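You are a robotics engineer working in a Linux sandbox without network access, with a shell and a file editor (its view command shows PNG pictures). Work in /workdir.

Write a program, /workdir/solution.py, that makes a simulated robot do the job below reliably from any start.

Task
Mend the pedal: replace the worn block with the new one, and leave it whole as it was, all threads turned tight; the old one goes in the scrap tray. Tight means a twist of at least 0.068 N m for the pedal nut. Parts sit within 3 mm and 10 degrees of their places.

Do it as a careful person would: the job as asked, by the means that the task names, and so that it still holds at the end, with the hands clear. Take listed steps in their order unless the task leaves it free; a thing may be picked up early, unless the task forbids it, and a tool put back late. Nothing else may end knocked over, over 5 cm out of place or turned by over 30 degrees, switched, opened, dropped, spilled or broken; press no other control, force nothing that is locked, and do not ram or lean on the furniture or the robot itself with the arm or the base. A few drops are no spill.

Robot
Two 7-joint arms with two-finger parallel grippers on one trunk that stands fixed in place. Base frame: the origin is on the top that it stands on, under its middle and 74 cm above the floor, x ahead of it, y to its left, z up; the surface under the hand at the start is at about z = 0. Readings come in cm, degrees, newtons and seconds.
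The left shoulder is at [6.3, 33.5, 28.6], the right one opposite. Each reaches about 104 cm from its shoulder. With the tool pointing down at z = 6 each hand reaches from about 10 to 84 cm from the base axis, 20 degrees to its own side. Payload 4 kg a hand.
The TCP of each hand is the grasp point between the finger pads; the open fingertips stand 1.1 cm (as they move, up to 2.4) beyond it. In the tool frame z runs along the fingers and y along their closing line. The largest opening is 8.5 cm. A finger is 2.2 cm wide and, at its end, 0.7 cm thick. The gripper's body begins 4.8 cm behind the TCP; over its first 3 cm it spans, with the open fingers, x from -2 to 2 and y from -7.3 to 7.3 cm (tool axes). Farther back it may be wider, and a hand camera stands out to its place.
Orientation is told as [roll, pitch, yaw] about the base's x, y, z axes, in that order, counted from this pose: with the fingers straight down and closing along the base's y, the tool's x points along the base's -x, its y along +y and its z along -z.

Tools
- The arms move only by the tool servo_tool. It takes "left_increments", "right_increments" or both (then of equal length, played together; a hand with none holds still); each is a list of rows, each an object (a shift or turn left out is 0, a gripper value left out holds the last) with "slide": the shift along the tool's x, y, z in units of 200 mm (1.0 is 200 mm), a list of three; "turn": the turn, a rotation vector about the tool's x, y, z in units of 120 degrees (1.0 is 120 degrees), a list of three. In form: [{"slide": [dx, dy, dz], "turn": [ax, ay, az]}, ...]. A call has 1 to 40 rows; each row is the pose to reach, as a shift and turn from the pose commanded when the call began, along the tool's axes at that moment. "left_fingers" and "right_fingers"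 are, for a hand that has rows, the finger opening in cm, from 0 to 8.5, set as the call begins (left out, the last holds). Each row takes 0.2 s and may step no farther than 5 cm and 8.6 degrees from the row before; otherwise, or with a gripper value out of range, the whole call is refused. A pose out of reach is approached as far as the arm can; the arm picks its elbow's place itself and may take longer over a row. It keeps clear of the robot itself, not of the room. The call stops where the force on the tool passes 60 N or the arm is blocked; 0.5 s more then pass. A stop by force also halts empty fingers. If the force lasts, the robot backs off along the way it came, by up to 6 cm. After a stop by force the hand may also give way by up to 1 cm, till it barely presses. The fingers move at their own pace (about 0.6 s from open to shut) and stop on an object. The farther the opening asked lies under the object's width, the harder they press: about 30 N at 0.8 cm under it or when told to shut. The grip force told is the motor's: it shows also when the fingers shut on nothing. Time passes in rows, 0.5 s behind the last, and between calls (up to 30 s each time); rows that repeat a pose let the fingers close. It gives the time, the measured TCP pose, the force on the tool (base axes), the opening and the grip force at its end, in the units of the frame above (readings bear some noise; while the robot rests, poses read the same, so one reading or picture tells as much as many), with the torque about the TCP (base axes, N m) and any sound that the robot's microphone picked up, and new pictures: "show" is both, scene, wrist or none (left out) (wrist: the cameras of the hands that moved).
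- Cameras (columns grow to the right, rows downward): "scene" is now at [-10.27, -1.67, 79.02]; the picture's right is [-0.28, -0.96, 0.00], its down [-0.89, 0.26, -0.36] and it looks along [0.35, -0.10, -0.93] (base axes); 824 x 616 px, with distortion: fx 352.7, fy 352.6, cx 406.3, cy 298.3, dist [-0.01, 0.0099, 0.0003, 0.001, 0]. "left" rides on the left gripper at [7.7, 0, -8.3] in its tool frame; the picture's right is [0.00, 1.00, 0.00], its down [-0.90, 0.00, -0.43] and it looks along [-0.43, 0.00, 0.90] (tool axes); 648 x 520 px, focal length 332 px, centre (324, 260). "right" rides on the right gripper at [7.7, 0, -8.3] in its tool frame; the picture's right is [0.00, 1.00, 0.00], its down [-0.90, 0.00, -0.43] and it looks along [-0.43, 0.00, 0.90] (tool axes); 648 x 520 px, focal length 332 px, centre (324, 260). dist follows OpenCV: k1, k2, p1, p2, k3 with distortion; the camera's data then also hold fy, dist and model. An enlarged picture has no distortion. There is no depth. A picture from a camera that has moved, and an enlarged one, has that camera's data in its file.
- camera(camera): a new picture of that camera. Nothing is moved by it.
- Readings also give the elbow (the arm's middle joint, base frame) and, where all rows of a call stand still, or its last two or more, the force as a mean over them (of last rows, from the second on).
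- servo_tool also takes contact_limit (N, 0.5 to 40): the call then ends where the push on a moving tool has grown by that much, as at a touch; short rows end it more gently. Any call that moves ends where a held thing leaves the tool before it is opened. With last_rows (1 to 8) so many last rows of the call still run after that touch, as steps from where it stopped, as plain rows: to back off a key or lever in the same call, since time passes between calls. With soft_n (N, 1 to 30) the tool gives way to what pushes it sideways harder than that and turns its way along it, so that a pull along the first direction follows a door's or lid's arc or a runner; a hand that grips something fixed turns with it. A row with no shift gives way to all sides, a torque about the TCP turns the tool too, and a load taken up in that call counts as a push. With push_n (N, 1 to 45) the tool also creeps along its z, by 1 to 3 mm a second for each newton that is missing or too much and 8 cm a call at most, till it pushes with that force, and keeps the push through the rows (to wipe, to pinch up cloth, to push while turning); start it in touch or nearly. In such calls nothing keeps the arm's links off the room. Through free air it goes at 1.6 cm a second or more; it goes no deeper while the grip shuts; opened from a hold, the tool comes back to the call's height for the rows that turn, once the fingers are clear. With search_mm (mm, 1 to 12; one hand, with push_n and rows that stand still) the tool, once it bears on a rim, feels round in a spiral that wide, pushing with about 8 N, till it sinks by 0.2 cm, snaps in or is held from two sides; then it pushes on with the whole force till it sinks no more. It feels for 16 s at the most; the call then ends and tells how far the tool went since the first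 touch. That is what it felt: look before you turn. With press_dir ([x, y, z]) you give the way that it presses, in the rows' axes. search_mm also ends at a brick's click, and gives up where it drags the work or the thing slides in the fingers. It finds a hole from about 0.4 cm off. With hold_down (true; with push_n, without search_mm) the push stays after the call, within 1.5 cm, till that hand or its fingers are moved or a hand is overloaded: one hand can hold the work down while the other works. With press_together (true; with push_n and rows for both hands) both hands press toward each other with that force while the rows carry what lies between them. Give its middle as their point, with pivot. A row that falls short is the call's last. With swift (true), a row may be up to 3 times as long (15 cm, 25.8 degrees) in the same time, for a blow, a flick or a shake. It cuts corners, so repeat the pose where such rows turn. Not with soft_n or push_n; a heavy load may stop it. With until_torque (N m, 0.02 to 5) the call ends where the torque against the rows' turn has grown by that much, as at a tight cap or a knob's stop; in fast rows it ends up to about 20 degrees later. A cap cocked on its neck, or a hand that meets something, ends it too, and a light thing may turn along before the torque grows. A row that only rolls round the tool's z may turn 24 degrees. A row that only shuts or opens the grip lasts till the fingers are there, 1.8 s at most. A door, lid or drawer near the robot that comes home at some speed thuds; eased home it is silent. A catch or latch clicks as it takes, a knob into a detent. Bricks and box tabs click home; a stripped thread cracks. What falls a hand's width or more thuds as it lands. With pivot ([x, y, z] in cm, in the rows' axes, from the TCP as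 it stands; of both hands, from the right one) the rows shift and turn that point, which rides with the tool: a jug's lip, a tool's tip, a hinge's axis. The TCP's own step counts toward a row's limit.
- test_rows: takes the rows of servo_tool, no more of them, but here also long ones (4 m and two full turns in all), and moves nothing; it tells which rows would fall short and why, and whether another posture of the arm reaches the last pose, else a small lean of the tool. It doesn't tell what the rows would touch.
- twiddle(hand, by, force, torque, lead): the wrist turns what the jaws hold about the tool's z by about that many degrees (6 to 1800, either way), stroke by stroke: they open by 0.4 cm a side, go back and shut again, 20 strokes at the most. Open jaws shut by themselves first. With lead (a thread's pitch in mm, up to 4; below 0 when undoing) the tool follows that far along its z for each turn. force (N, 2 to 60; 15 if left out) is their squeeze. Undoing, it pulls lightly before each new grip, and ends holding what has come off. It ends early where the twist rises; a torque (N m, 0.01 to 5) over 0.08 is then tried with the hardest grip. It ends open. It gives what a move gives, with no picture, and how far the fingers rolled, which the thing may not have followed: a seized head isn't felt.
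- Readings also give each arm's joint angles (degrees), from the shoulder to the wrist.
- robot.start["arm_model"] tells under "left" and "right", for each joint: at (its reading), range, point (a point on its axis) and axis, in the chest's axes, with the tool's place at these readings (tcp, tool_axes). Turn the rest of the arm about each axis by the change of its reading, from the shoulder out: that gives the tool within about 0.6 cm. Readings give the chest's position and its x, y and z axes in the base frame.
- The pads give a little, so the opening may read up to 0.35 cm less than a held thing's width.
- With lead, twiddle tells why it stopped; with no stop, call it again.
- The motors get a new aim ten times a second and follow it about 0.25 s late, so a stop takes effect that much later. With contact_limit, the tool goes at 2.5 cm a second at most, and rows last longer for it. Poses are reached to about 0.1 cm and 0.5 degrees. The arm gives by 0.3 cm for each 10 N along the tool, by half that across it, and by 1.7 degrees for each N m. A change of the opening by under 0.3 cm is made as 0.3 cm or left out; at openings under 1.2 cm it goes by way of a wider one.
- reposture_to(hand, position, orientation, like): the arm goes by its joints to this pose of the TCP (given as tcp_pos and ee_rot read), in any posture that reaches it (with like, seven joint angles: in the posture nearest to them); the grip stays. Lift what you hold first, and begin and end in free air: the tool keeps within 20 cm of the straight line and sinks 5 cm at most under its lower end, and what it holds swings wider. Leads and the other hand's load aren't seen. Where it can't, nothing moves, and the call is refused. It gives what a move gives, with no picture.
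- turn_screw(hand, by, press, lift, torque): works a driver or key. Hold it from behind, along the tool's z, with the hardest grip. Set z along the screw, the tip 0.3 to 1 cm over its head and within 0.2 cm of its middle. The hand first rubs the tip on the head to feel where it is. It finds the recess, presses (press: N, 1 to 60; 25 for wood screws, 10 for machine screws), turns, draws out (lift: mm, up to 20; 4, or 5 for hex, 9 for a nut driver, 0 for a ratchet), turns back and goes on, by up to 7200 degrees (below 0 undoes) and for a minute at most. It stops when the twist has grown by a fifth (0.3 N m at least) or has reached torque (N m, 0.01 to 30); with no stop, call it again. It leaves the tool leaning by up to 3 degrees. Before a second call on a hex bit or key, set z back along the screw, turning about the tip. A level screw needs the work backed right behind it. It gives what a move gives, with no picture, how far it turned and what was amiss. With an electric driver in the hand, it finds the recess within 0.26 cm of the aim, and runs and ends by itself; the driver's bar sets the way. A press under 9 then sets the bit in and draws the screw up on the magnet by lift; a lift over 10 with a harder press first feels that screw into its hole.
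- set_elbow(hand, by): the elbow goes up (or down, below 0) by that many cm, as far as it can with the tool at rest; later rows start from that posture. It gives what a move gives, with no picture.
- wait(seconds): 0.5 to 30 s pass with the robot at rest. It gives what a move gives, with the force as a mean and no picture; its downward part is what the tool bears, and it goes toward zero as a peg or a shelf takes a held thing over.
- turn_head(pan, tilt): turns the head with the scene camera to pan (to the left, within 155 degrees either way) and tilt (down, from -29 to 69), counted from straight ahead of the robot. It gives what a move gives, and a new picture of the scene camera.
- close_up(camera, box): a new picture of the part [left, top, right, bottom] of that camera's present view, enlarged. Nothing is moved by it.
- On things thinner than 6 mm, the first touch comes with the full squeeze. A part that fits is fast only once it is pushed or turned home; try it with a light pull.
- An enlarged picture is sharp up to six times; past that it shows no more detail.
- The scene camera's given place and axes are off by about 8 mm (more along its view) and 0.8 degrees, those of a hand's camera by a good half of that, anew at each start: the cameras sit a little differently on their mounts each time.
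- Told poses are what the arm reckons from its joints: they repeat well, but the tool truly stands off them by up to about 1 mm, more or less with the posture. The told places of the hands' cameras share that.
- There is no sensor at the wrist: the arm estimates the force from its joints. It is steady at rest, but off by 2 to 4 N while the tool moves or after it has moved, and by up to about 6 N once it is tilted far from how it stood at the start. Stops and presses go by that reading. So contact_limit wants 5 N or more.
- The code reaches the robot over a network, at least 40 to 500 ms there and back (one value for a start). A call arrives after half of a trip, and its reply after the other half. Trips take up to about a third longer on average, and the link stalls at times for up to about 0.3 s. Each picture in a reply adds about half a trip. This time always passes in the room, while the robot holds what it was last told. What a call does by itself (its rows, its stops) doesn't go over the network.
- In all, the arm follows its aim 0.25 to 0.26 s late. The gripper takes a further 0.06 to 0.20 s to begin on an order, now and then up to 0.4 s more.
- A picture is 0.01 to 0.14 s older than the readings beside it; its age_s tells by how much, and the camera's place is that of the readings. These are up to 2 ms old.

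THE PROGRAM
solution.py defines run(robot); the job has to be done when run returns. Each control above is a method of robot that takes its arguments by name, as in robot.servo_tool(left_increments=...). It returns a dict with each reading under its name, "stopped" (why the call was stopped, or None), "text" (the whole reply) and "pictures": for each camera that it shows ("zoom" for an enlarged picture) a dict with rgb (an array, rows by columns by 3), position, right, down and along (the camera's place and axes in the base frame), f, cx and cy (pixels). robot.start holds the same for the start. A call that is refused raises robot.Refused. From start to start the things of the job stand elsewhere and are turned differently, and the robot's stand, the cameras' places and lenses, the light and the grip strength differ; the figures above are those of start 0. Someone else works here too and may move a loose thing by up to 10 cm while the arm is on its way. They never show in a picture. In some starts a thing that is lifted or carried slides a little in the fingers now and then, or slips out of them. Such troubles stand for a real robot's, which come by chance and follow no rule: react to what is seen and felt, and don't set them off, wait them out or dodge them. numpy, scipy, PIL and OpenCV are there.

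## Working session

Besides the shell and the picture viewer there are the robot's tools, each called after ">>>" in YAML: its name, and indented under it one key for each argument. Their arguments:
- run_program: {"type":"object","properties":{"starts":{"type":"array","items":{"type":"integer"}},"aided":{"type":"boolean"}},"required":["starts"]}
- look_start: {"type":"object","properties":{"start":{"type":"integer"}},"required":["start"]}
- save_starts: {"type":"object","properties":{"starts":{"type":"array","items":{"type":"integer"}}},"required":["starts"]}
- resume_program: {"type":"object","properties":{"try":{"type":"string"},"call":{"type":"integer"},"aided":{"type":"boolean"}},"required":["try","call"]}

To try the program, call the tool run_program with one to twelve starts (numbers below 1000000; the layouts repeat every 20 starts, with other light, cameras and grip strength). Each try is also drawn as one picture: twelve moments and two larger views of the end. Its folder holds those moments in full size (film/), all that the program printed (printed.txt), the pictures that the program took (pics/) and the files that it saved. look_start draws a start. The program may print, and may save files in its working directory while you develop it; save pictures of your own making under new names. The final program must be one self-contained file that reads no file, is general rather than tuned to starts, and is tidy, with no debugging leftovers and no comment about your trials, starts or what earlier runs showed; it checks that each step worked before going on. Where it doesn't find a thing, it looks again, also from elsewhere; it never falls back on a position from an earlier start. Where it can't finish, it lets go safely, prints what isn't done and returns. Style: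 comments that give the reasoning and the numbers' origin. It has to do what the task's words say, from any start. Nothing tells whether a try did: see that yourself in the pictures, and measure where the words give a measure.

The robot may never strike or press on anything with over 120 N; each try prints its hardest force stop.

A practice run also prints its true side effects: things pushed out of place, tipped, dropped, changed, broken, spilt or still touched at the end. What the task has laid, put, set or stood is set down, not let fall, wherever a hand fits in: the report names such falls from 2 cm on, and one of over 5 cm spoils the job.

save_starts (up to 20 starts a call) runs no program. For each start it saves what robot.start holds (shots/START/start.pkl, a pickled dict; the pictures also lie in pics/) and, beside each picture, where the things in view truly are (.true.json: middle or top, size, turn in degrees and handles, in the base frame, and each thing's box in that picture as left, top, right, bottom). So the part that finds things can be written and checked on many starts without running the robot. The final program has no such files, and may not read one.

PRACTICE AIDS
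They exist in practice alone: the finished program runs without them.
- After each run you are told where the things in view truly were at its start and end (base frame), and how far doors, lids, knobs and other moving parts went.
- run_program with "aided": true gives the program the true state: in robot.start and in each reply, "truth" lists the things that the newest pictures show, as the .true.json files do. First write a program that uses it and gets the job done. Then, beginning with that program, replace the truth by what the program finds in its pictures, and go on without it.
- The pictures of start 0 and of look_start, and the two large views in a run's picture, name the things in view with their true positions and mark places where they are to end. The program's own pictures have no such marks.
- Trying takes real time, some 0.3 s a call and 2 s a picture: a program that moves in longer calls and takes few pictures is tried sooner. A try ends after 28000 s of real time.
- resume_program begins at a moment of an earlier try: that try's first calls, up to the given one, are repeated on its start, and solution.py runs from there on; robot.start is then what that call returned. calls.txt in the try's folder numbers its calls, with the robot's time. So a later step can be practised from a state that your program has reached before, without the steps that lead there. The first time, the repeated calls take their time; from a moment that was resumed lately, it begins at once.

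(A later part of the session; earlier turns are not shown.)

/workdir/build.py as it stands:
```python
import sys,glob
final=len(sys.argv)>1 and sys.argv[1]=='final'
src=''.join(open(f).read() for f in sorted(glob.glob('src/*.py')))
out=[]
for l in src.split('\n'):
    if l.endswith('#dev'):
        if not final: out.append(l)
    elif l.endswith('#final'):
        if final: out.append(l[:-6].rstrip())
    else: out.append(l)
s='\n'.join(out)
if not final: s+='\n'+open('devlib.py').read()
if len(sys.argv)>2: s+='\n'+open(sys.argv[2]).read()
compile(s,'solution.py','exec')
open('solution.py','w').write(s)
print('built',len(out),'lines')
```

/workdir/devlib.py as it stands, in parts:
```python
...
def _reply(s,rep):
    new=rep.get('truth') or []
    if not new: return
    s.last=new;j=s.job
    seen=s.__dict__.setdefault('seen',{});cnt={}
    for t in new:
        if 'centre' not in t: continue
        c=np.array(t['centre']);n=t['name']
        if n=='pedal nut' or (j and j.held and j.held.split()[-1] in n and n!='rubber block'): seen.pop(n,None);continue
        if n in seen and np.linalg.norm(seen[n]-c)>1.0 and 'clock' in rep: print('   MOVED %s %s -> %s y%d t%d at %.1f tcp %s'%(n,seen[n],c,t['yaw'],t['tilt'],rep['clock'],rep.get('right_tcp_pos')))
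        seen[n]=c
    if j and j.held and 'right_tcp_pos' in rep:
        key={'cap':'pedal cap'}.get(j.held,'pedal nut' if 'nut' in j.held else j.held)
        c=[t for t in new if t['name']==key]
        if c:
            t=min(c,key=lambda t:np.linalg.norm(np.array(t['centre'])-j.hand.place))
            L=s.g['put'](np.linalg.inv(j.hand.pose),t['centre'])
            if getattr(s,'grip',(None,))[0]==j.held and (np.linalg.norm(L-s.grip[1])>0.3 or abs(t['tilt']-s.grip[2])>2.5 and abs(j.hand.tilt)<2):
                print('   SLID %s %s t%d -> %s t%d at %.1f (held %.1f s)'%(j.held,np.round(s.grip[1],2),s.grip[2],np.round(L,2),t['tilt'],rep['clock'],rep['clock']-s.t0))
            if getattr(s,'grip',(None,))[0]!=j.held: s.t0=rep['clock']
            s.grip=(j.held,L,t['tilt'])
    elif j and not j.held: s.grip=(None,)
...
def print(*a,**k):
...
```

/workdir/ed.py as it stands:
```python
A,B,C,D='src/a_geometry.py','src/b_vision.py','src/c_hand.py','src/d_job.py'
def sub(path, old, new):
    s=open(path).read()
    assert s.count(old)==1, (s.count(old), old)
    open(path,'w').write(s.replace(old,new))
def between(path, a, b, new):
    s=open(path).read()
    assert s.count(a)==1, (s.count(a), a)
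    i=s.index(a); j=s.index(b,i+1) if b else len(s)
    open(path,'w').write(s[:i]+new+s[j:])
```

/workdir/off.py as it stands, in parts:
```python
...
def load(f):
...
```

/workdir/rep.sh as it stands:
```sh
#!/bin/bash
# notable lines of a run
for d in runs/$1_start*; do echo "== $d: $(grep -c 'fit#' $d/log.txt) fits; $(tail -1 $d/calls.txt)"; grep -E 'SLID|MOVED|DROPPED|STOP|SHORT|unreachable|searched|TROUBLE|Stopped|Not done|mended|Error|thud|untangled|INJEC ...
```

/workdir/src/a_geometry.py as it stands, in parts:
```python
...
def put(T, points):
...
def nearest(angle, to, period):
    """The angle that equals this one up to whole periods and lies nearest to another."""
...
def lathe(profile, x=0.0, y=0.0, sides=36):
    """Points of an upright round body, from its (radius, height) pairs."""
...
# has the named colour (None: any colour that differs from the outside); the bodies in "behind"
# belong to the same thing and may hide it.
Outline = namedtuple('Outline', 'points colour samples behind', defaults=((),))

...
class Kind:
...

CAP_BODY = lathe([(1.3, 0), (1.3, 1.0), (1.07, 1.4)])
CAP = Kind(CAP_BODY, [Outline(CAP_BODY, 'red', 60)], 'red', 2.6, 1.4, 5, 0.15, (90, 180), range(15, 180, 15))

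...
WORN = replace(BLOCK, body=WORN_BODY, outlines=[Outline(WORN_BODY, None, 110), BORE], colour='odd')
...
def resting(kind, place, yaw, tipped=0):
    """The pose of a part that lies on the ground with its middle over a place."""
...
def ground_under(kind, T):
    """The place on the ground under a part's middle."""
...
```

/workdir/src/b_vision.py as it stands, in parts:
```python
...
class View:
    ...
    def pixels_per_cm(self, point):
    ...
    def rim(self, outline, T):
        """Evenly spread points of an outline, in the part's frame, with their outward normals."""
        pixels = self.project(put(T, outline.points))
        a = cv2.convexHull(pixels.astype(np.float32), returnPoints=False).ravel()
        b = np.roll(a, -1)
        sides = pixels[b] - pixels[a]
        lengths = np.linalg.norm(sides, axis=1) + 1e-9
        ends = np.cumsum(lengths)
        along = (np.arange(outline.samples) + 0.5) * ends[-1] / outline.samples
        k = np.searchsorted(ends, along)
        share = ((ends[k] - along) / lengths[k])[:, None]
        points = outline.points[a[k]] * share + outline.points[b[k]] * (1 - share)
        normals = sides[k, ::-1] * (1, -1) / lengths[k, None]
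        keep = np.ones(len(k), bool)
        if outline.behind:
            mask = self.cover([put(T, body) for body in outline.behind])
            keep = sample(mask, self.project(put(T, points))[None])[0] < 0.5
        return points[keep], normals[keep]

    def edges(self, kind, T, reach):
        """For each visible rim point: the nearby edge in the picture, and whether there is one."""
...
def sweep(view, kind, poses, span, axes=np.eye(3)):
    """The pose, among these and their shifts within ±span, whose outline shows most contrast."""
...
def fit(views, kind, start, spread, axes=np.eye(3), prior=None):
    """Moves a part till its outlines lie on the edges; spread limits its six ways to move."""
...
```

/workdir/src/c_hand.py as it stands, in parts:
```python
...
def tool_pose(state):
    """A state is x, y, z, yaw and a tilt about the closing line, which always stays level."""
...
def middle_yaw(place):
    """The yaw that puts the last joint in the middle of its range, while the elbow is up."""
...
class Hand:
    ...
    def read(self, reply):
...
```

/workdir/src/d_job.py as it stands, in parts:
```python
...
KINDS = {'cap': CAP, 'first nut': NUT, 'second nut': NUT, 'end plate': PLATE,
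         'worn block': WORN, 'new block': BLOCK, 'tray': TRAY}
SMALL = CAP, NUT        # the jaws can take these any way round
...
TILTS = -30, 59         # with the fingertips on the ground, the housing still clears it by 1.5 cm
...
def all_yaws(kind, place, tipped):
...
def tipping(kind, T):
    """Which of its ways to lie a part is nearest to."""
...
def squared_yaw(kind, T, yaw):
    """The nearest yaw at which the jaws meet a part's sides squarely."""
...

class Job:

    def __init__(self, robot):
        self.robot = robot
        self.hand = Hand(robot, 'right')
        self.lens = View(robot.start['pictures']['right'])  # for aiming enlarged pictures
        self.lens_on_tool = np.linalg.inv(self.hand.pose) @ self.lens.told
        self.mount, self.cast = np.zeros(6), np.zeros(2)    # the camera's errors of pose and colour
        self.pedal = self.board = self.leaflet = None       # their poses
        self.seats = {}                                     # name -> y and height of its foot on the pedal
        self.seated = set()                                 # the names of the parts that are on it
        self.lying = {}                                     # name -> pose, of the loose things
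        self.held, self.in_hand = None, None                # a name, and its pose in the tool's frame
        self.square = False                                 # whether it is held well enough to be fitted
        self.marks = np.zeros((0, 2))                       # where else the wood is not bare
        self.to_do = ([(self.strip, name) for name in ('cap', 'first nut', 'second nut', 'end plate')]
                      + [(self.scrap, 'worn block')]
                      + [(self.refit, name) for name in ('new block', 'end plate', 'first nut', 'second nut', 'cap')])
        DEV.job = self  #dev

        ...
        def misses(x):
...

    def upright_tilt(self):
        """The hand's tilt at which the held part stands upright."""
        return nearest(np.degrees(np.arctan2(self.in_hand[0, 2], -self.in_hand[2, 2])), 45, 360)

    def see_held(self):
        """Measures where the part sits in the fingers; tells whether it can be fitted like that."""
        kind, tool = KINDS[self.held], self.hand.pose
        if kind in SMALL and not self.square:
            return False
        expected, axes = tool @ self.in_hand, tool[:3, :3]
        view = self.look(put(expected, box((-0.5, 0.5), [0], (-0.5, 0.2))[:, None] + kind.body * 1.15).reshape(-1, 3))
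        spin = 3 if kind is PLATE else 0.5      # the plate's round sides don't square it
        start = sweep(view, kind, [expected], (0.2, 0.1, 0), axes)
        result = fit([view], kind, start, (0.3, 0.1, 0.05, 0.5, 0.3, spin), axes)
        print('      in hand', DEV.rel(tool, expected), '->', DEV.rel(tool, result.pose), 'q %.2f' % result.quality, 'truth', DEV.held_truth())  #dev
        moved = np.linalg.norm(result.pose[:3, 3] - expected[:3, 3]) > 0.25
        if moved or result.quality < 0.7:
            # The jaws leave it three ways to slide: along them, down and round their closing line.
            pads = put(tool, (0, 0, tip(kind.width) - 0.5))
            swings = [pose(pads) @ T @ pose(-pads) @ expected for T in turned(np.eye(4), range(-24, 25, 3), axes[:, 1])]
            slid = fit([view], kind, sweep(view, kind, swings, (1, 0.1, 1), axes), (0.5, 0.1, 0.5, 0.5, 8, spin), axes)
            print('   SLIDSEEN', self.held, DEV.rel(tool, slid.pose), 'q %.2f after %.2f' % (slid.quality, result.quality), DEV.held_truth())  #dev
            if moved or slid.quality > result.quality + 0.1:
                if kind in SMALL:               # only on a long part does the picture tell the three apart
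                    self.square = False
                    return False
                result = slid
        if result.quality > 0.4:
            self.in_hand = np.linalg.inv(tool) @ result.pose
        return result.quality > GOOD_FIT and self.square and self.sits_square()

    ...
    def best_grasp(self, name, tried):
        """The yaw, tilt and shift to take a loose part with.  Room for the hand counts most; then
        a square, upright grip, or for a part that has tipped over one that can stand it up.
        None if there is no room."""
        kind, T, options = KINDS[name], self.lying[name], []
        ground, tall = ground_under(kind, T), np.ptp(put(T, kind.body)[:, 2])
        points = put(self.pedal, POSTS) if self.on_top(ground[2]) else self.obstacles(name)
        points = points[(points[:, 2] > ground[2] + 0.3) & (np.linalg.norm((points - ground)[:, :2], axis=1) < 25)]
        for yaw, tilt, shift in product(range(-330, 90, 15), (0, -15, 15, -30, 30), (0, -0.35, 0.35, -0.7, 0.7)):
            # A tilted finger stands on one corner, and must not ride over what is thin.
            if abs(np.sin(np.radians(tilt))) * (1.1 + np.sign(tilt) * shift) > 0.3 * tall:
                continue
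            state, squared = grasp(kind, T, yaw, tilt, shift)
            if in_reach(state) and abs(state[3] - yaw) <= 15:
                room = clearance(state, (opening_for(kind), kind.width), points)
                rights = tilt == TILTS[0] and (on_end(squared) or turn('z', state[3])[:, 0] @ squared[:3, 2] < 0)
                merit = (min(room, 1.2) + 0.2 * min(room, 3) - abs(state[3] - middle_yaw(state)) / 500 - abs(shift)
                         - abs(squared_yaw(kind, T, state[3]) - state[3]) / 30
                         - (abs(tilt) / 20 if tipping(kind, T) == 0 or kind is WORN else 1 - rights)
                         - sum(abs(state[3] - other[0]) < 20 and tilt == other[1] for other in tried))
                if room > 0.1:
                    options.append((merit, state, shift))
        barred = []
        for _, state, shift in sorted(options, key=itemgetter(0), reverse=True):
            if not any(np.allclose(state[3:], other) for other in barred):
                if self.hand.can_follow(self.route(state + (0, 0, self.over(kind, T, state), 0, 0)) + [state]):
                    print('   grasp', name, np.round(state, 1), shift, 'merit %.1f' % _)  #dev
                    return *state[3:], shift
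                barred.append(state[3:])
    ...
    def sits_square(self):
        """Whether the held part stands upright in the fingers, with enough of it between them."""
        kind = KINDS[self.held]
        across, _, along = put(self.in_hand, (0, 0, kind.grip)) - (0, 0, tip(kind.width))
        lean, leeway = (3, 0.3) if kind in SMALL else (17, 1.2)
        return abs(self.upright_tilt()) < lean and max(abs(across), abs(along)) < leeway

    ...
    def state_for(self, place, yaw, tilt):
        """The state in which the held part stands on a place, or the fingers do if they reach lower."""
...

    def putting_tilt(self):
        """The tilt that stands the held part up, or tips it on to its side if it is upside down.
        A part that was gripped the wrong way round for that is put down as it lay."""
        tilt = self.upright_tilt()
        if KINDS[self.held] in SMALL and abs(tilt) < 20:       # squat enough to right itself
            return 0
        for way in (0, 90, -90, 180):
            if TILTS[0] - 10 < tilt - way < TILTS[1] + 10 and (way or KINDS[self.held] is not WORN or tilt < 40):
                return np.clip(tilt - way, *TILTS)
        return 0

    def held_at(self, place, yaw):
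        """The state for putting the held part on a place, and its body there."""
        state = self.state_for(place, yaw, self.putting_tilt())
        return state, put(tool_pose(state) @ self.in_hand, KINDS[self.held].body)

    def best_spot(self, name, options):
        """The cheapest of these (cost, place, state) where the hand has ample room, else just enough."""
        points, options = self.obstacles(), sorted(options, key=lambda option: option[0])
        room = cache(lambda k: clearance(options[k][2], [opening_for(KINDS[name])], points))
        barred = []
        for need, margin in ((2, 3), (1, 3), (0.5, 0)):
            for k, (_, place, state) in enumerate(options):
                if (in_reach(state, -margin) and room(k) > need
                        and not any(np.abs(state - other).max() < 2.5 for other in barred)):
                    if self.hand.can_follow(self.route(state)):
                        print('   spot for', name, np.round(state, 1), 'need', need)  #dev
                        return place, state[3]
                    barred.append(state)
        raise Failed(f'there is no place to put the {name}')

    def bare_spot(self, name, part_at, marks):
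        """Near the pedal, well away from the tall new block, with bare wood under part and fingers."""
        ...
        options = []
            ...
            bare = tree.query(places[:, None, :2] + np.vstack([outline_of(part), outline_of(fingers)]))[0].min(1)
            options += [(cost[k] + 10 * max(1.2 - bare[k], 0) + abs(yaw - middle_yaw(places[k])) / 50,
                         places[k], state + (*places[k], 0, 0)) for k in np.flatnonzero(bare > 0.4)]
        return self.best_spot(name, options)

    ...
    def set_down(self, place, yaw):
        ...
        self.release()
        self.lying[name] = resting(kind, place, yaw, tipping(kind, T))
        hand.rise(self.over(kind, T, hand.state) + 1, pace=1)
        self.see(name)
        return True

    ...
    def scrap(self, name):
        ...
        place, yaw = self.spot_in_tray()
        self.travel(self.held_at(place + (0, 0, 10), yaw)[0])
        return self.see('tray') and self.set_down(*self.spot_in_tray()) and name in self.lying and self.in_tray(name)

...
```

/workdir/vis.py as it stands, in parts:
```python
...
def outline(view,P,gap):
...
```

View /workdir/v/m.png

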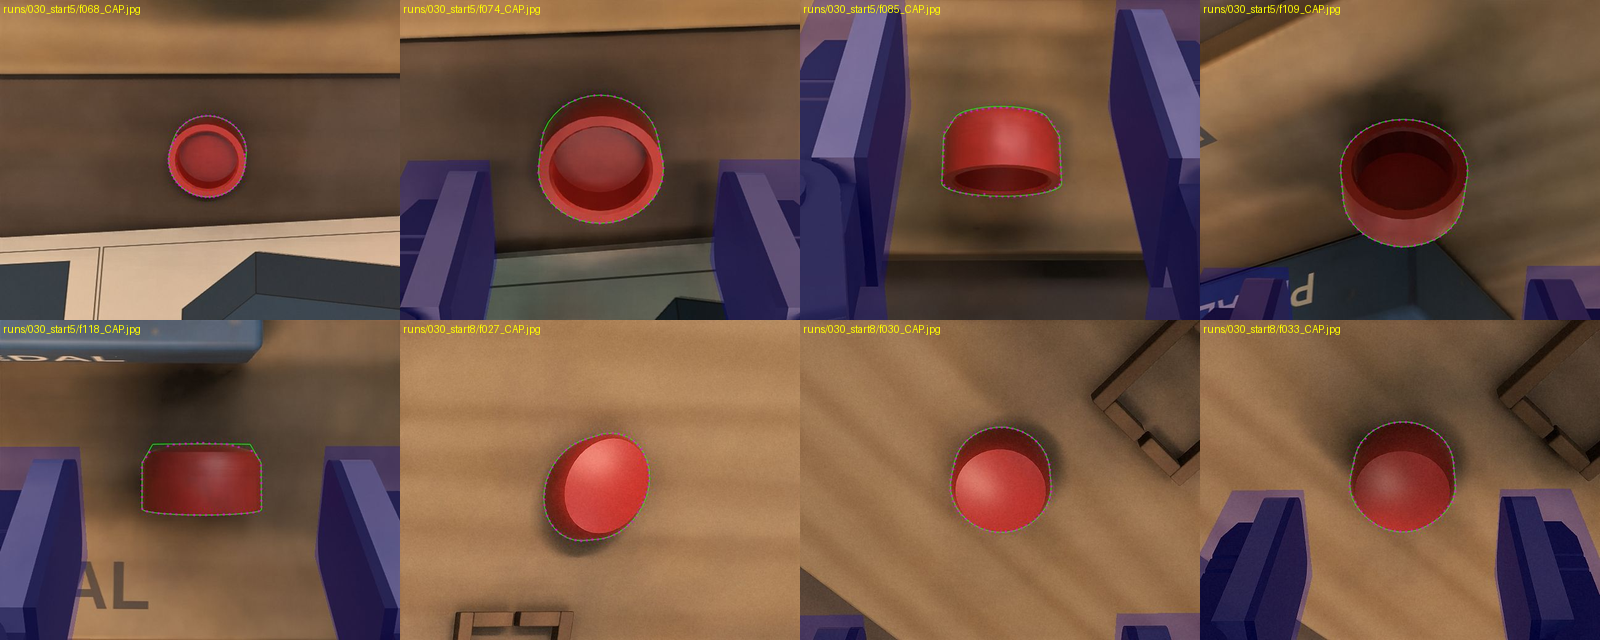

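```bash
cd /workdir && cat > /tmp/t.py <<'EOF'
exec(open('off.py').read())
import re
from scipy.optimize import minimize
views=[]
for d,ns in (('runs/030_start5',(66,72,75,84,87,90,105,108,114,117)),('runs/030_start8',(26,29,32))):
    for n in ns:
        k=glob.glob(d+'/k*_f%03d.pkl'%n)
        if not k: print('no',n); continue
        v,D=load(k[-1]); t=D['T']['pedal cap']; c=np.array(t['centre'])
        g=np.array([c[0],c[1],0.9 if c[2]>1.5 else 0])
        way=int(round(t['tilt']/90)*90)
        T=fit([v],CAP,sweep(v,CAP,all_yaws(CAP,g,way),(1,1,0)),(1,1,0.05,3,3,10)).pose
        views.append((v,T,way,n))
def kind(p):
    b=lathe([(1.3,0),(1.3,p[0]),(p[1],p[2]),(0.6,p[2]+0.75*(1.4-p[2])),(0.01,1.4)])
    return replace(CAP,body=b,outlines=[Outline(b,'red',60)])
def cost(p,show=False):
    K=kind(p);tot=0
    for v,T,way,n in views:
        r=fit([v],K,T,(1,1,0.05,3,3,10)); e=v.edges(K,r.pose,4);e=e[e[:,6]>0]
        m=v.misses(e,r.pose)/v.pixels_per_cm(T[:3,3]); tot+=np.minimum(abs(m),0.06).sum()+0.06*(60-len(e))
        if show: print(n,way,'q %.2f'%r.quality,'%.3f'%np.median(m),'%.3f'%np.percentile(abs(m),90))
    return tot
print(cost([1.0,1.07,1.4],True))
r=minimize(cost,[1.0,1.15,1.3],method='Nelder-Mead',options=dict(maxfev=80,initial_simplex=np.array([1.0,1.15,1.3])+np.vstack([np.zeros(3),0.08*np.eye(3)])))
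print(r.x,cost(r.x,True))
# the hollow
for v,T,way,n in views:
    if way==90: continue
    U=T if way==180 else fit([v],CAP,sweep(v,CAP,all_yaws(CAP,ground_under(CAP,T),180),(1,1,0)),(1,1,0.05,3,3,10)).pose
    out=[]
    for rad in (0.95,1.0,1.03,1.07):
        K=replace(CAP,outlines=[Outline(lathe([(rad,0)]),None,40)]); e=v.edges(K,U,3); s=e[e[:,6]>0]
        out.append('%.2f: %d %.3f'%(rad,len(s),np.median(v.misses(s,U))/v.pixels_per_cm(U[:3,3]) if len(s) else 0))
    print(n,way,out)
EOF
python3 /tmp/t.py
```

```text
no 29
no 32
66 180 q 0.97 -0.003 0.010
72 180 q 0.87 -0.001 0.005
75 180 q 0.78 -0.001 0.033
84 90 q 0.93 0.002 0.024
87 90 q 0.87 0.001 0.018
90 90 q 0.85 0.001 0.015
105 90 q 0.98 0.001 0.018
108 90 q 1.00 -0.001 0.005
114 90 q 0.83 -0.001 0.028
117 90 q 0.85 -0.000 0.020
numpy/_core/fromnumeric.py:3860: RuntimeWarning: Mean of empty slice.
  return _methods._mean(a, axis=axis, dtype=dtype,
numpy/_core/_methods.py:144: RuntimeWarning: invalid value encountered in scalar divide
  ret = ret.dtype.type(ret / rcount)
Traceback (most recent call last):
  File "/tmp/t.py", line 24, in <module>
    print(cost([1.0,1.07,1.4],True))
          ~~~~^^^^^^^^^^^^^^^^^^^^^
  File "/tmp/t.py", line 22, in cost
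    if show: print(n,way,'q %.2f'%r.quality,'%.3f'%np.median(m),'%.3f'%np.percentile(abs(m),90))
                                                                       ~~~~~~~~~~~~~^^^^^^^^^^^
IndexError: index -1 is out of bounds for axis 0 with size 0
```

```bash
cd /workdir && ls runs/030_start8/k0[12]* | xargs -n1 basename | tr '\n' ' '; sed -i "s/(26,29,32)/(27,30,33)/" /tmp/t.py && python3 /tmp/t.py 2>&1 | tail -42
```

```text
k010_f023.pkl k011_f025.pkl k012_f026.pkl k013_f027.pkl k014_f027.pkl k015_f030.pkl k016_f033.pkl k017_f036.pkl k018_f037.pkl k019_f037.pkl k020_f041.pkl k021_f045.pkl k022_f049.pkl k023_f053.pkl k024_f056.pkl k025_f058.pkl k026_f061.pkl k027_f064.pkl k028_f067.pkl k029_f068.pkl 66 180 q 0.97 -0.003 0.010
72 180 q 0.87 -0.001 0.005
75 180 q 0.78 -0.001 0.033
84 90 q 0.93 0.002 0.024
87 90 q 0.87 0.001 0.018
90 90 q 0.85 0.001 0.015
105 90 q 0.98 0.001 0.018
108 90 q 1.00 -0.001 0.005
114 90 q 0.83 -0.001 0.028
117 90 q 0.85 -0.000 0.020
27 0 q 0.83 0.036 0.177
30 0 q 1.00 0.002 0.012
33 0 q 0.97 0.004 0.012
8.785046860589954
66 180 q 0.97 -0.004 0.011
72 180 q 0.88 -0.001 0.005
75 180 q 0.78 -0.001 0.033
84 90 q 1.00 -0.000 0.007
87 90 q 0.98 0.000 0.017
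90 90 q 0.98 0.000 0.017
105 90 q 1.00 -0.002 0.005
108 90 q 1.00 -0.000 0.005
114 90 q 0.97 0.000 0.020
117 90 q 1.00 0.000 0.013
27 0 q 0.83 0.035 0.179
30 0 q 1.00 0.001 0.012
33 0 q 0.97 -0.001 0.013
[0.99 1.16 1.23] 6.970493377895315
66 180 ['0.95: 40 -0.044', '1.00: 40 -0.018', '1.03: 40 -0.055', '1.07: 40 -0.017']
72 180 ['0.95: 36 -0.035', '1.00: 40 -0.011', '1.03: 40 0.011', '1.07: 40 -0.011']
75 180 ['0.95: 28 -0.034', '1.00: 40 -0.013', '1.03: 40 0.014', '1.07: 40 -0.013']
27 0 ['0.95: 40 -0.216', '1.00: 40 -0.162', '1.03: 40 -0.128', '1.07: 40 -0.086']
30 0 ['0.95: 12 -0.084', '1.00: 17 -0.051', '1.03: 21 -0.035', '1.07: 24 -0.002']
33 0 ['0.95: 16 -0.048', '1.00: 21 -0.017', '1.03: 21 0.000', '1.07: 24 0.032']
```

```bash
cd /workdir && cat > /tmp/e.py <<'EOF'
from ed import *
sub(A,"""# belong to the same thing and may hide it.
Outline = namedtuple('Outline', 'points colour samples behind', defaults=((),))""","""# belong to the same thing and may hide it.  One that is "underneath" shows only from below.
Outline = namedtuple('Outline', 'points colour samples behind underneath', defaults=((), False))""")
sub(A,"""CAP_BODY = lathe([(1.3, 0), (1.3, 1.0), (1.07, 1.4)])
CAP = Kind(CAP_BODY, [Outline(CAP_BODY, 'red', 60)], 'red', 2.6, 1.4, 5, 0.15, (90, 180), range(15, 180, 15))""",
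"""CAP_BODY = lathe([(1.3, 0), (1.3, 1.0), (1.16, 1.23), (0.6, 1.36), (0.1, 1.4)])
CAP = Kind(CAP_BODY, [Outline(CAP_BODY, 'red', 60), Outline(lathe([(1.02, 0)]), None, 30, underneath=True)],
           'red', 2.6, 1.4, 5, 0.15, (90, 180), range(15, 180, 15))""")
sub(B,"""        keep = np.ones(len(k), bool)
""","""        keep = np.full(len(k), not outline.underneath or put(np.linalg.inv(T), self.camera[:3, 3])[2] < -4)
""")
sub(D,"class Job:\n",'''def upright_tilt(in_hand):
    """The hand's tilt at which a part with this pose in its frame stands upright."""
    return nearest(np.degrees(np.arctan2(in_hand[0, 2], -in_hand[2, 2])), 45, 360)


def putting(kind, in_hand):
    """The hand's tilt for putting a part down as nearly upright as can be, and how it then lies.
    Cap and nut tip over only beyond 45 degrees, so from 35 they right themselves."""
    upright = upright_tilt(in_hand)
    if kind in SMALL and abs(upright) < 20:
        return 0, 0
    for way in (0, 90, -90):
        slack = 35 if kind in SMALL and way == 0 else 10
        if TILTS[0] - slack < upright - way < TILTS[1] + slack and (way or kind is not WORN or upright < 40):
            return np.clip(upright - way, *TILTS), abs(way)
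    return 0, 180


class Job:
''')
between(D,"    def upright_tilt(self):","    def see_held(","")
between(D,"    def putting_tilt(self):","    def best_spot(",'''    def putting_state(self, place, yaw):
        return self.state_for(place, yaw, putting(KINDS[self.held], self.in_hand)[0])

    def held_at(self, place, yaw):
        """The state for putting the held part on a place, and its body there."""
        state = self.putting_state(place, yaw)
        return state, put(tool_pose(state) @ self.in_hand, KINDS[self.held].body)

''')
s=open(D).read()
s=s.replace("self.state_for(place, yaw, self.putting_tilt())","self.putting_state(place, yaw)").replace("self.upright_tilt()","upright_tilt(self.in_hand)")
s=s.replace("self.held_at(place + (0, 0, 10), yaw)[0]","self.putting_state(place + (0, 0, 10), yaw)")
open(D,'w').write(s)
between(D,"                rights = tilt == TILTS[0]","                if room > 0.1:",'''                put_tilt, way = putting(kind, np.linalg.inv(tool_pose(state)) @ squared)
                merit = (min(room, 1.2) + 0.2 * min(room, 3) - abs(state[3] - middle_yaw(state)) / 500
                         - abs(squared_yaw(kind, T, state[3]) - state[3]) / 30 - abs(tilt) / 30
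                         - abs(shift + 0.35 * (put_tilt > 45))      # near the corner that will be the lower one
                         + 2 * (way < tipping(kind, T))
                         - sum(abs(state[3] - other[0]) < 20 and tilt == other[1] for other in tried))
''')
sub(D,"""        a square, upright grip, or for a part that has tipped over one that can stand it up.
        None if there is no room.\"\"\"""","""        a square, upright grip; one that can stand a tipped part up is worth more than both.
        None if there is no room.\"\"\"""")
sub(D,"""        self.marks = np.zeros((0, 2))                       # where else the wood is not bare
""","""        self.marks = np.zeros((0, 2))                       # where else the wood is not bare
        self.used = []                                      # name, place and yaw of each putting down
""")
sub(D,"""            options += [(cost[k] + 10 * max(1.2 - bare[k], 0) + abs(yaw - middle_yaw(places[k])) / 50,
""","""            # A part comes back when its grip was poor, and that may have been the spot's fault.
            again = sum(6 * (np.linalg.norm(places - place, axis=1) < 5) + 4 * (abs(nearest(yaw, was, 180) - was) < 20)
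                        for other, place, was in self.used if other == name)
            costs = cost + again + 10 * np.maximum(1.2 - bare, 0)
            options += [(costs[k] + abs(yaw - middle_yaw(places[k])) / 50,
""")
sub(D,"""        self.lying[name] = resting(kind, place, yaw, tipping(kind, T))
""","""        self.lying[name] = resting(kind, place, yaw, tipping(kind, T))
        self.used.append((name, place, yaw))
""")
EOF
python3 /tmp/e.py && (echo "SEED=0; STRIP=[]; TRIALS=['cap']*5"; cat drop.py) > /tmp/x.py && python3 build.py dev /tmp/x.py
```

```text
built 1601 lines
```

>>> run_program:
  starts: [5,16]
  aided: true

```text
start 5: the program ran to its end; ended at 558 s after 418 calls; force stops 0; side effects: none; picture: runs/031_start5/film.png
truly, at the start (base frame, cm): rubber block middle [28.5, 11.3, 9.4], turned -90.0 degrees; new block middle [34.3, 16.7, 4.7], turned 158.0 degrees; end plate middle [28.5, 8.0, 13.3], turned -90.0 degrees; pedal nut middle [28.5, 11.3, 14.0], turned -90.0 degrees; pedal nut middle [28.5, 4.7, 14.0], turned -90.0 degrees; pedal cap middle [28.5, 8.0, 14.2], turned -90.0 degrees; worn block middle [28.5, 4.7, 9.4], turned -90.0 degrees; ped scrap top [28.0, -8.5, 1.3], turned -90.0 degrees; pedal leaflet middle [53.2, 6.1, 13.3], turned -87.0 degrees; pedal body middle [28.5, 8.0, 7.5], turned -90.0 degrees; scrap tray middle [28.0, -8.5, 2.3], turned -90.0 degrees; pedal board middle [28.0, 8.0, 0.8], turned -90.0 degrees
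truly, at the end (base frame, cm): rubber block middle [28.5, 11.3, 9.4], turned -90.0 degrees; new block middle [21.0, 1.6, 4.7], turned -93.0 degrees; end plate middle [28.5, 8.0, 13.3], turned -90.0 degrees; pedal nut middle [28.5, 11.3, 14.0], turned -90.0 degrees; pedal nut middle [28.5, 4.7, 14.0], turned -90.0 degrees; pedal cap middle [42.5, 1.7, 0.7], turned 50.0 degrees; worn block middle [28.5, 4.7, 9.4], turned -90.0 degrees; ped scrap top [28.0, -8.5, 1.3], turned -90.0 degrees; pedal leaflet middle [53.2, 6.1, 13.3], turned -87.0 degrees; pedal body middle [28.5, 8.0, 7.5], turned -90.0 degrees; pedal board middle [28.0, 8.0, 0.8], turned -90.0 degrees; scrap tray middle [28.0, -8.5, 2.3], turned -90.0 degrees
Stopped there is no room to grasp the cap

start 16: the program ran to its end; ended at 382 s after 254 calls; force stops 0; side effects: none; picture: runs/031_start16/film.png
truly, at the start (base frame, cm): rubber block middle [23.5, 1.3, 9.4], turned -90.0 degrees; new block middle [30.7, -4.2, 4.7], turned 109.0 degrees; end plate middle [23.5, -2.0, 13.3], turned -90.0 degrees; pedal nut middle [23.5, 1.3, 14.0], turned -90.0 degrees; pedal nut middle [23.5, -5.3, 14.0], turned -90.0 degrees; pedal cap middle [23.5, -2.0, 14.2], turned -90.0 degrees; worn block middle [23.5, -5.3, 9.4], turned -90.0 degrees; ped scrap top [23.0, -18.5, 1.3], turned -90.0 degrees; pedal leaflet middle [48.2, -5.8, 13.3], turned -90.0 degrees; pedal body middle [23.5, -2.0, 7.5], turned -90.0 degrees; scrap tray middle [23.0, -18.5, 2.3], turned -90.0 degrees; pedal board middle [23.0, -2.0, 0.8], turned -90.0 degrees
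truly, at the end (base frame, cm): rubber block middle [23.5, 1.3, 9.4], turned -90.0 degrees; new block middle [30.7, -4.2, 4.7], turned 109.0 degrees; end plate middle [23.5, -2.0, 13.3], turned -90.0 degrees; pedal nut middle [23.5, 1.3, 14.0], turned -90.0 degrees; pedal nut middle [23.5, -5.3, 14.0], turned -90.0 degrees; pedal cap middle [28.1, 15.1, 1.6], turned 62.0 degrees; worn block middle [23.5, -5.3, 9.4], turned -90.0 degrees; ped scrap top [23.0, -18.5, 1.3], turned -90.0 degrees; pedal body middle [23.5, -2.0, 7.5], turned -90.0 degrees; pedal leaflet middle [48.2, -5.8, 13.3], turned -90.0 degrees; pedal board middle [23.0, -2.0, 0.8], turned -90.0 degrees; scrap tray middle [23.0, -18.5, 2.3], turned -90.0 degrees
The pedal is fine
```

```bash
cd /workdir && ./rep.sh 031 170 40
```

```text
== runs/031_start16: 126 fits; 254 382.2 s camera
[  12.2] untangled [18.0, 1.6, 6.1, 84.0, -0.1, 94.3, 168.3]: p [ 37.95 -26.03  42.1 ] yaw 0.1 tilt -0.1 w 8.53 F [-0.5  1.9  0.7] el [7.31, -33.09, 70.62]  
[  61.3] REGAINED cap pedal cap foot~[-0.02  0.06  2.62] t1 (hand tilt 0): p [23.53 -1.89 18.32] yaw -90.0 tilt 0.3 w 2.60 F [-0.5 -0.1 -1.6] el [12.88, -24.11, 69.09]  
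   HEARD ['heard: thud']
INJECT 0 cap share 0.00 from [ 24.2  -1.3  19.  -89.9   0. ] -> pedal cap [30.9, 1.1, 1.6] y-88 t0 | pedal [23.5 -1.9]
[ 126.0] REGAINED cap pedal cap foot~[-0.03  0.1   2.39] t0 (hand tilt 0): p [29.03 10.17  5.69] yaw -119.8 tilt 0.0 w 2.55 F [-1.5  1.  -0.6] el [20.4, -8.99, 59.99]  
   HEARD ['heard: thud']
INJECT 1 cap share 1.00 from [  28.2   16.1   16.6 -120.     0. ] -> pedal cap [28.2, 16.0, 1.6] y-125 t0 | pedal [23.5 -1.9]
[ 158.3] REGAINED cap pedal cap foot~[-0.08  0.11  2.38] t0 (hand tilt 0): p [28.13 16.02  5.68] yaw -117.2 tilt 0.1 w 2.55 F [-0.6  0.8 -1. ] el [19.79, -5.9, 57.61]  
   HEARD ['heard: thud']
INJECT 2 cap share 0.40 from [  25.2    4.3   18.8 -101.9    0. ] -> pedal cap [25.7, 5.1, 1.6] y-113 t0 | pedal [23.5 -1.9]
   SLID cap [-0.57  0.11  2.15] t0 -> [-0.55  0.08  2.11] t15 at 194.9 (held 4.9 s)
   SLID cap [-0.57  0.12  2.14] t15 -> [-0.61  0.1   2.13] t7 at 201.9 (held 11.9 s)
   SLID cap [-0.61  0.1   2.13] t7 -> [-0.51  0.12  2.14] t1 at 203.8 (held 13.8 s)
   STOPPED AGAIN 3.74 after 3.93
[ 223.9] REGAINED cap pedal cap foot~[-0.14  0.1   2.48] t0 (hand tilt -0): p [28.08 15.28  5.68] yaw -119.0 tilt -0.2 w 2.55 F [ 0.7  0.2 -0.5] el [20.7, -6.6, 57.9]  
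INJECT 3 cap share 0.15 from [ 24.1   1.4  18.9 -98.9   0. ] -> pedal cap [23.0, 1.7, 14.3] y-107 t21 | pedal [23.5 -1.9]
   SLIDSEEN cap [0.16 0.03 2.19] rot [  0.1 -22.3  -0.3] q 0.81 after 0.45 pedal cap foot~[ 0.28 -0.03  2.25] t19 (hand tilt 0)
   SLID cap [0.41 0.11 1.5 ] t17 -> [0.43 0.13 1.55] t14 at 268.5 (held 15.7 s)
[ 290.5] REGAINED cap pedal cap foot~[-0.06  0.16  2.37] t0 (hand tilt -0): p [23.06 17.2   5.67] yaw -104.7 tilt -0.2 w 2.60 F [-0.7  0.2  0.1] el [19.31, -5.71, 57.71] 
   HEARD ['heard: thud']
INJECT 4 cap share 0.70 from [  27.3    7.1   18.8 -153.     0. ] -> pedal cap [27.7, 7.6, 1.6] y93 t0 | pedal [23.5 -1.9]
   SLID cap [-0.23  0.1   1.97] t0 -> [-0.06  0.09  2.01] t15 at 331.2 (held 5.9 s)
[ 361.0] REGAINED cap pedal cap foot~[-0.16  0.16  2.44] t0 (hand tilt 0): p [30.24  9.22  5.64] yaw -119.9 tilt 0.1 w 2.55 F [ 0.5  1.  -1.4] el [22.39, -10.3, 60.0]  
== runs/031_start5: 171 fits; 418 557.8 s camera
[  64.5] REGAINED cap pedal cap foot~[0.04 0.02 2.56] t0 (hand tilt -0): p [28.48  7.97 18.26] yaw -89.6 tilt -0.2 w 2.59 F [-0.1 -1.5  1.5] el [16.52, -16.0, 65.6]  
   HEARD ['heard: thud']
INJECT 0 cap share 0.40 from [  28.6   15.9   18.9 -102.     0. ] -> pedal cap [28.7, 15.9, 1.6] y-103 t0 | pedal [28.5  8. ]
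   SLID cap [-0.5  -0.02  2.08] t0 -> [-0.49 -0.03  2.1 ] t15 at 96.2 (held 6.0 s)
[ 122.5] REGAINED cap pedal cap foot~[-0.06 -0.04  2.38] t0 (hand tilt 0): p [27.95 27.25  5.68] yaw -103.1 tilt 0.1 w 2.59 F [-1.6  0.   1.4] el [19.31, 0.31, 50.49]  
   HEARD ['heard: thud']
INJECT 1 cap share 0.00 from [ 29.9   9.4  18.8 -90.    0. ] -> pedal cap [33.4, 10.6, 2.2] y-76 t107 | pedal [28.5  8. ]
   SLID new block [-0.05 -0.03  4.14] t0 -> [-0.17  0.5  17.01] t0 at 171.0 (held 5.6 s)
   STOP stopped in row 22 (right hand): the held thing left the tool; the commanded pose is now the measured one
   HEARD ['heard: thud']
[ 171.0] DROPPED cap: p [20.92  1.16 21.71] yaw -0.1 tilt 0.3 w 0.00 F [-1.5 -0.7  0.6] el [16.2, -25.31, 68.69]  
   unreachable [  20.     3.     3.3 -180.    59. ]  row 5, 6 (row 5: the arm would meet the robot's body; short by 2.1 cm and 9.0 degrees; no clear posture reaches the l
   unreachable [  33.1   19.5    3.3 -210.    59. ]  row 5, 6 (row 5: the arm would meet the other arm; short by 1.0 cm and 8.0 degrees; no clear posture reaches the last
   unreachable [  33.    23.1    3.3 -180.    59. ]  row 6 (row 6: the arm would meet the other arm; short by 12.9 cm and 0.0 degrees; another posture of the arm reaches 
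   SLID cap [ 0.15 -0.05  2.09] t180 -> [ 3.66 -1.04 17.93] t154 at 249.7 (held 3.2 s)
   STOP stopped in row 9 (right hand): the held thing left the tool; the commanded pose is now the measured one
   HEARD ['heard: thud']
[ 249.7] DROPPED cap: p [28.39 21.11 19.98] yaw -89.0 tilt -2.7 w 0.00 F [-1.4  0.2  1.7] el [29.19, -8.69, 53.89]  
[ 297.3] SHORT of [ 33.5  20.8  13.3 -61.5 -30. ]: p [33.49 20.46 18.28] yaw -90.8 tilt -22.2 w 4.14 F [-1.7 -0.9  0.8] el [21.29, 3.52, 43.0]  
   unreachable [  32.3   20.     3.2 -210.    59. ]  row 6, 7 (row 6: the arm would meet the other arm; short by 0.3 cm and 18.0 degrees; no clear posture reaches the las
   unreachable [  19.1    4.     3.2 -180.    59. ]  row 6, 7 (row 6: the arm would meet the robot's body; short by 3.2 cm and 22.0 degrees; no clear posture reaches the 
[ 342.1] untangled [85.7, -49.5, 60.4, 116.8, -11.0, 62.4, 67.6]: p [ 29.98 -19.87  42.04] yaw -90.1 tilt 58.7 w 3.63 F [ 1.3  0.6 -1.3] el [4.48, -64.59, 56.3]  
   unreachable [  22.9   21.     2.7 -120.     0. ]  row 3, 4, 5, 6, 7 (row 3: joint 1 at its end (1 is at the shoulder); short by 2.6 cm and 2.0 degrees; another posture
   unreachable [ 22.9  23.    2.7 -60.    0. ]  row 3, 4, 5, 6, 7, 8 (row 3: joint 1 at its end (1 is at the shoulder); short by 0.6 cm and 0.0 degrees; another posture 
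   unreachable [ 22.9  19.    2.7 -60.    0. ]  row 3, 4, 5, 6, 7 (row 3: joint 1 at its end (1 is at the shoulder); short by 1.8 cm and 1.0 degrees; another posture of 
   unreachable [ 22.9  20.    2.7 -90.    0. ]  row 3, 4, 5, 6, 7 (row 3: joint 1 at its end (1 is at the shoulder); short by 2.1 cm and 0.0 degrees; another posture of 
   unreachable [ 22.9  25.    2.7 -90.    0. ]  row 3, 4, 5, 6, 7, 8 (row 3: joint 1 at its end (1 is at the shoulder); short by 1.2 cm and 0.0 degrees; another posture 
   unreachable [  22.9   25.     2.7 -120.     0. ]  row 3, 4, 5, 6, 7, 8 (row 3: joint 1 at its end (1 is at the shoulder); short by 1.2 cm and 1.0 degrees; another post
   unreachable [ 22.9  19.    2.7 -30.    0. ]  row 3, 4, 5, 6, 7 (row 3: joint 1 at its end (1 is at the shoulder); short by 1.8 cm and 3.0 degrees; another posture of 
   unreachable [  24.9   26.     2.7 -180.     0. ]  row 3, 4, 5, 6, 7, 8 (row 3: joint 1 at its end (1 is at the shoulder); short by 1.3 cm and 2.0 degrees; another post
   unreachable [  22.9   24.     2.7 -240.     0. ]  row 3, 4, 5, 6, 7, 8 (row 3: joint 1 at its end (1 is at the shoulder); short by 0.8 cm and 3.0 degrees; another post
   unreachable [  23.9   26.     2.7 -150.     0. ]  row 3, 4, 5, 6, 7, 8 (row 3: joint 1 at its end (1 is at the shoulder); short by 1.4 cm and 2.0 degrees; another post
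   unreachable [24.9 26.   2.7  0.   0. ]  row 3, 4, 5, 6, 7, 8 (row 3: joint 1 at its end (1 is at the shoulder); short by 1.3 cm and 2.0 degrees; another posture 
   unreachable [ 22.9  26.    2.7 -60.    0. ]  row 3, 4, 5, 6, 7, 8 (row 3: joint 1 at its end (1 is at the shoulder); short by 1.4 cm and 1.0 degrees; another posture 
   unreachable [  22.9   22.     2.7 -150.     0. ]  row 4, 5, 6, 7, 8 (row 4: joint 1 at its end (1 is at the shoulder); short by 7.0 cm and 10.0 degrees; another postur
   unreachable [23.9 26.   2.7 30.   0. ]  row 3, 4, 5, 6, 7, 8 (row 3: joint 1 at its end (1 is at the shoulder); short by 1.5 cm and 4.0 degrees; another posture 
   unreachable [ 32.9  25.1   2.7 -90.    0. ]  row 3, 4, 5, 6, 7, 8 (row 3: joint 1 at its end (1 is at the shoulder); short by 0.6 cm and 0.0 degrees; another posture 
   unreachable [  31.9   27.     2.7 -150.     0. ]  row 3, 4, 5, 6, 7, 8 (row 3: joint 1 at its end (1 is at the shoulder); short by 1.3 cm and 2.0 degrees; another post
   unreachable [22.9 22.   2.7 30.   0. ]  row 3, 4, 5, 6, 7, 8 (row 3: joint 1 at its end (1 is at the shoulder); short by 0.3 cm and 1.0 degrees; another posture 
   unreachable [  26.9   26.     2.7 -120.     0. ]  row 3, 4, 5, 6, 7, 8 (row 3: joint 1 at its end (1 is at the shoulder); short by 1.2 cm and 1.0 degrees; another post
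```

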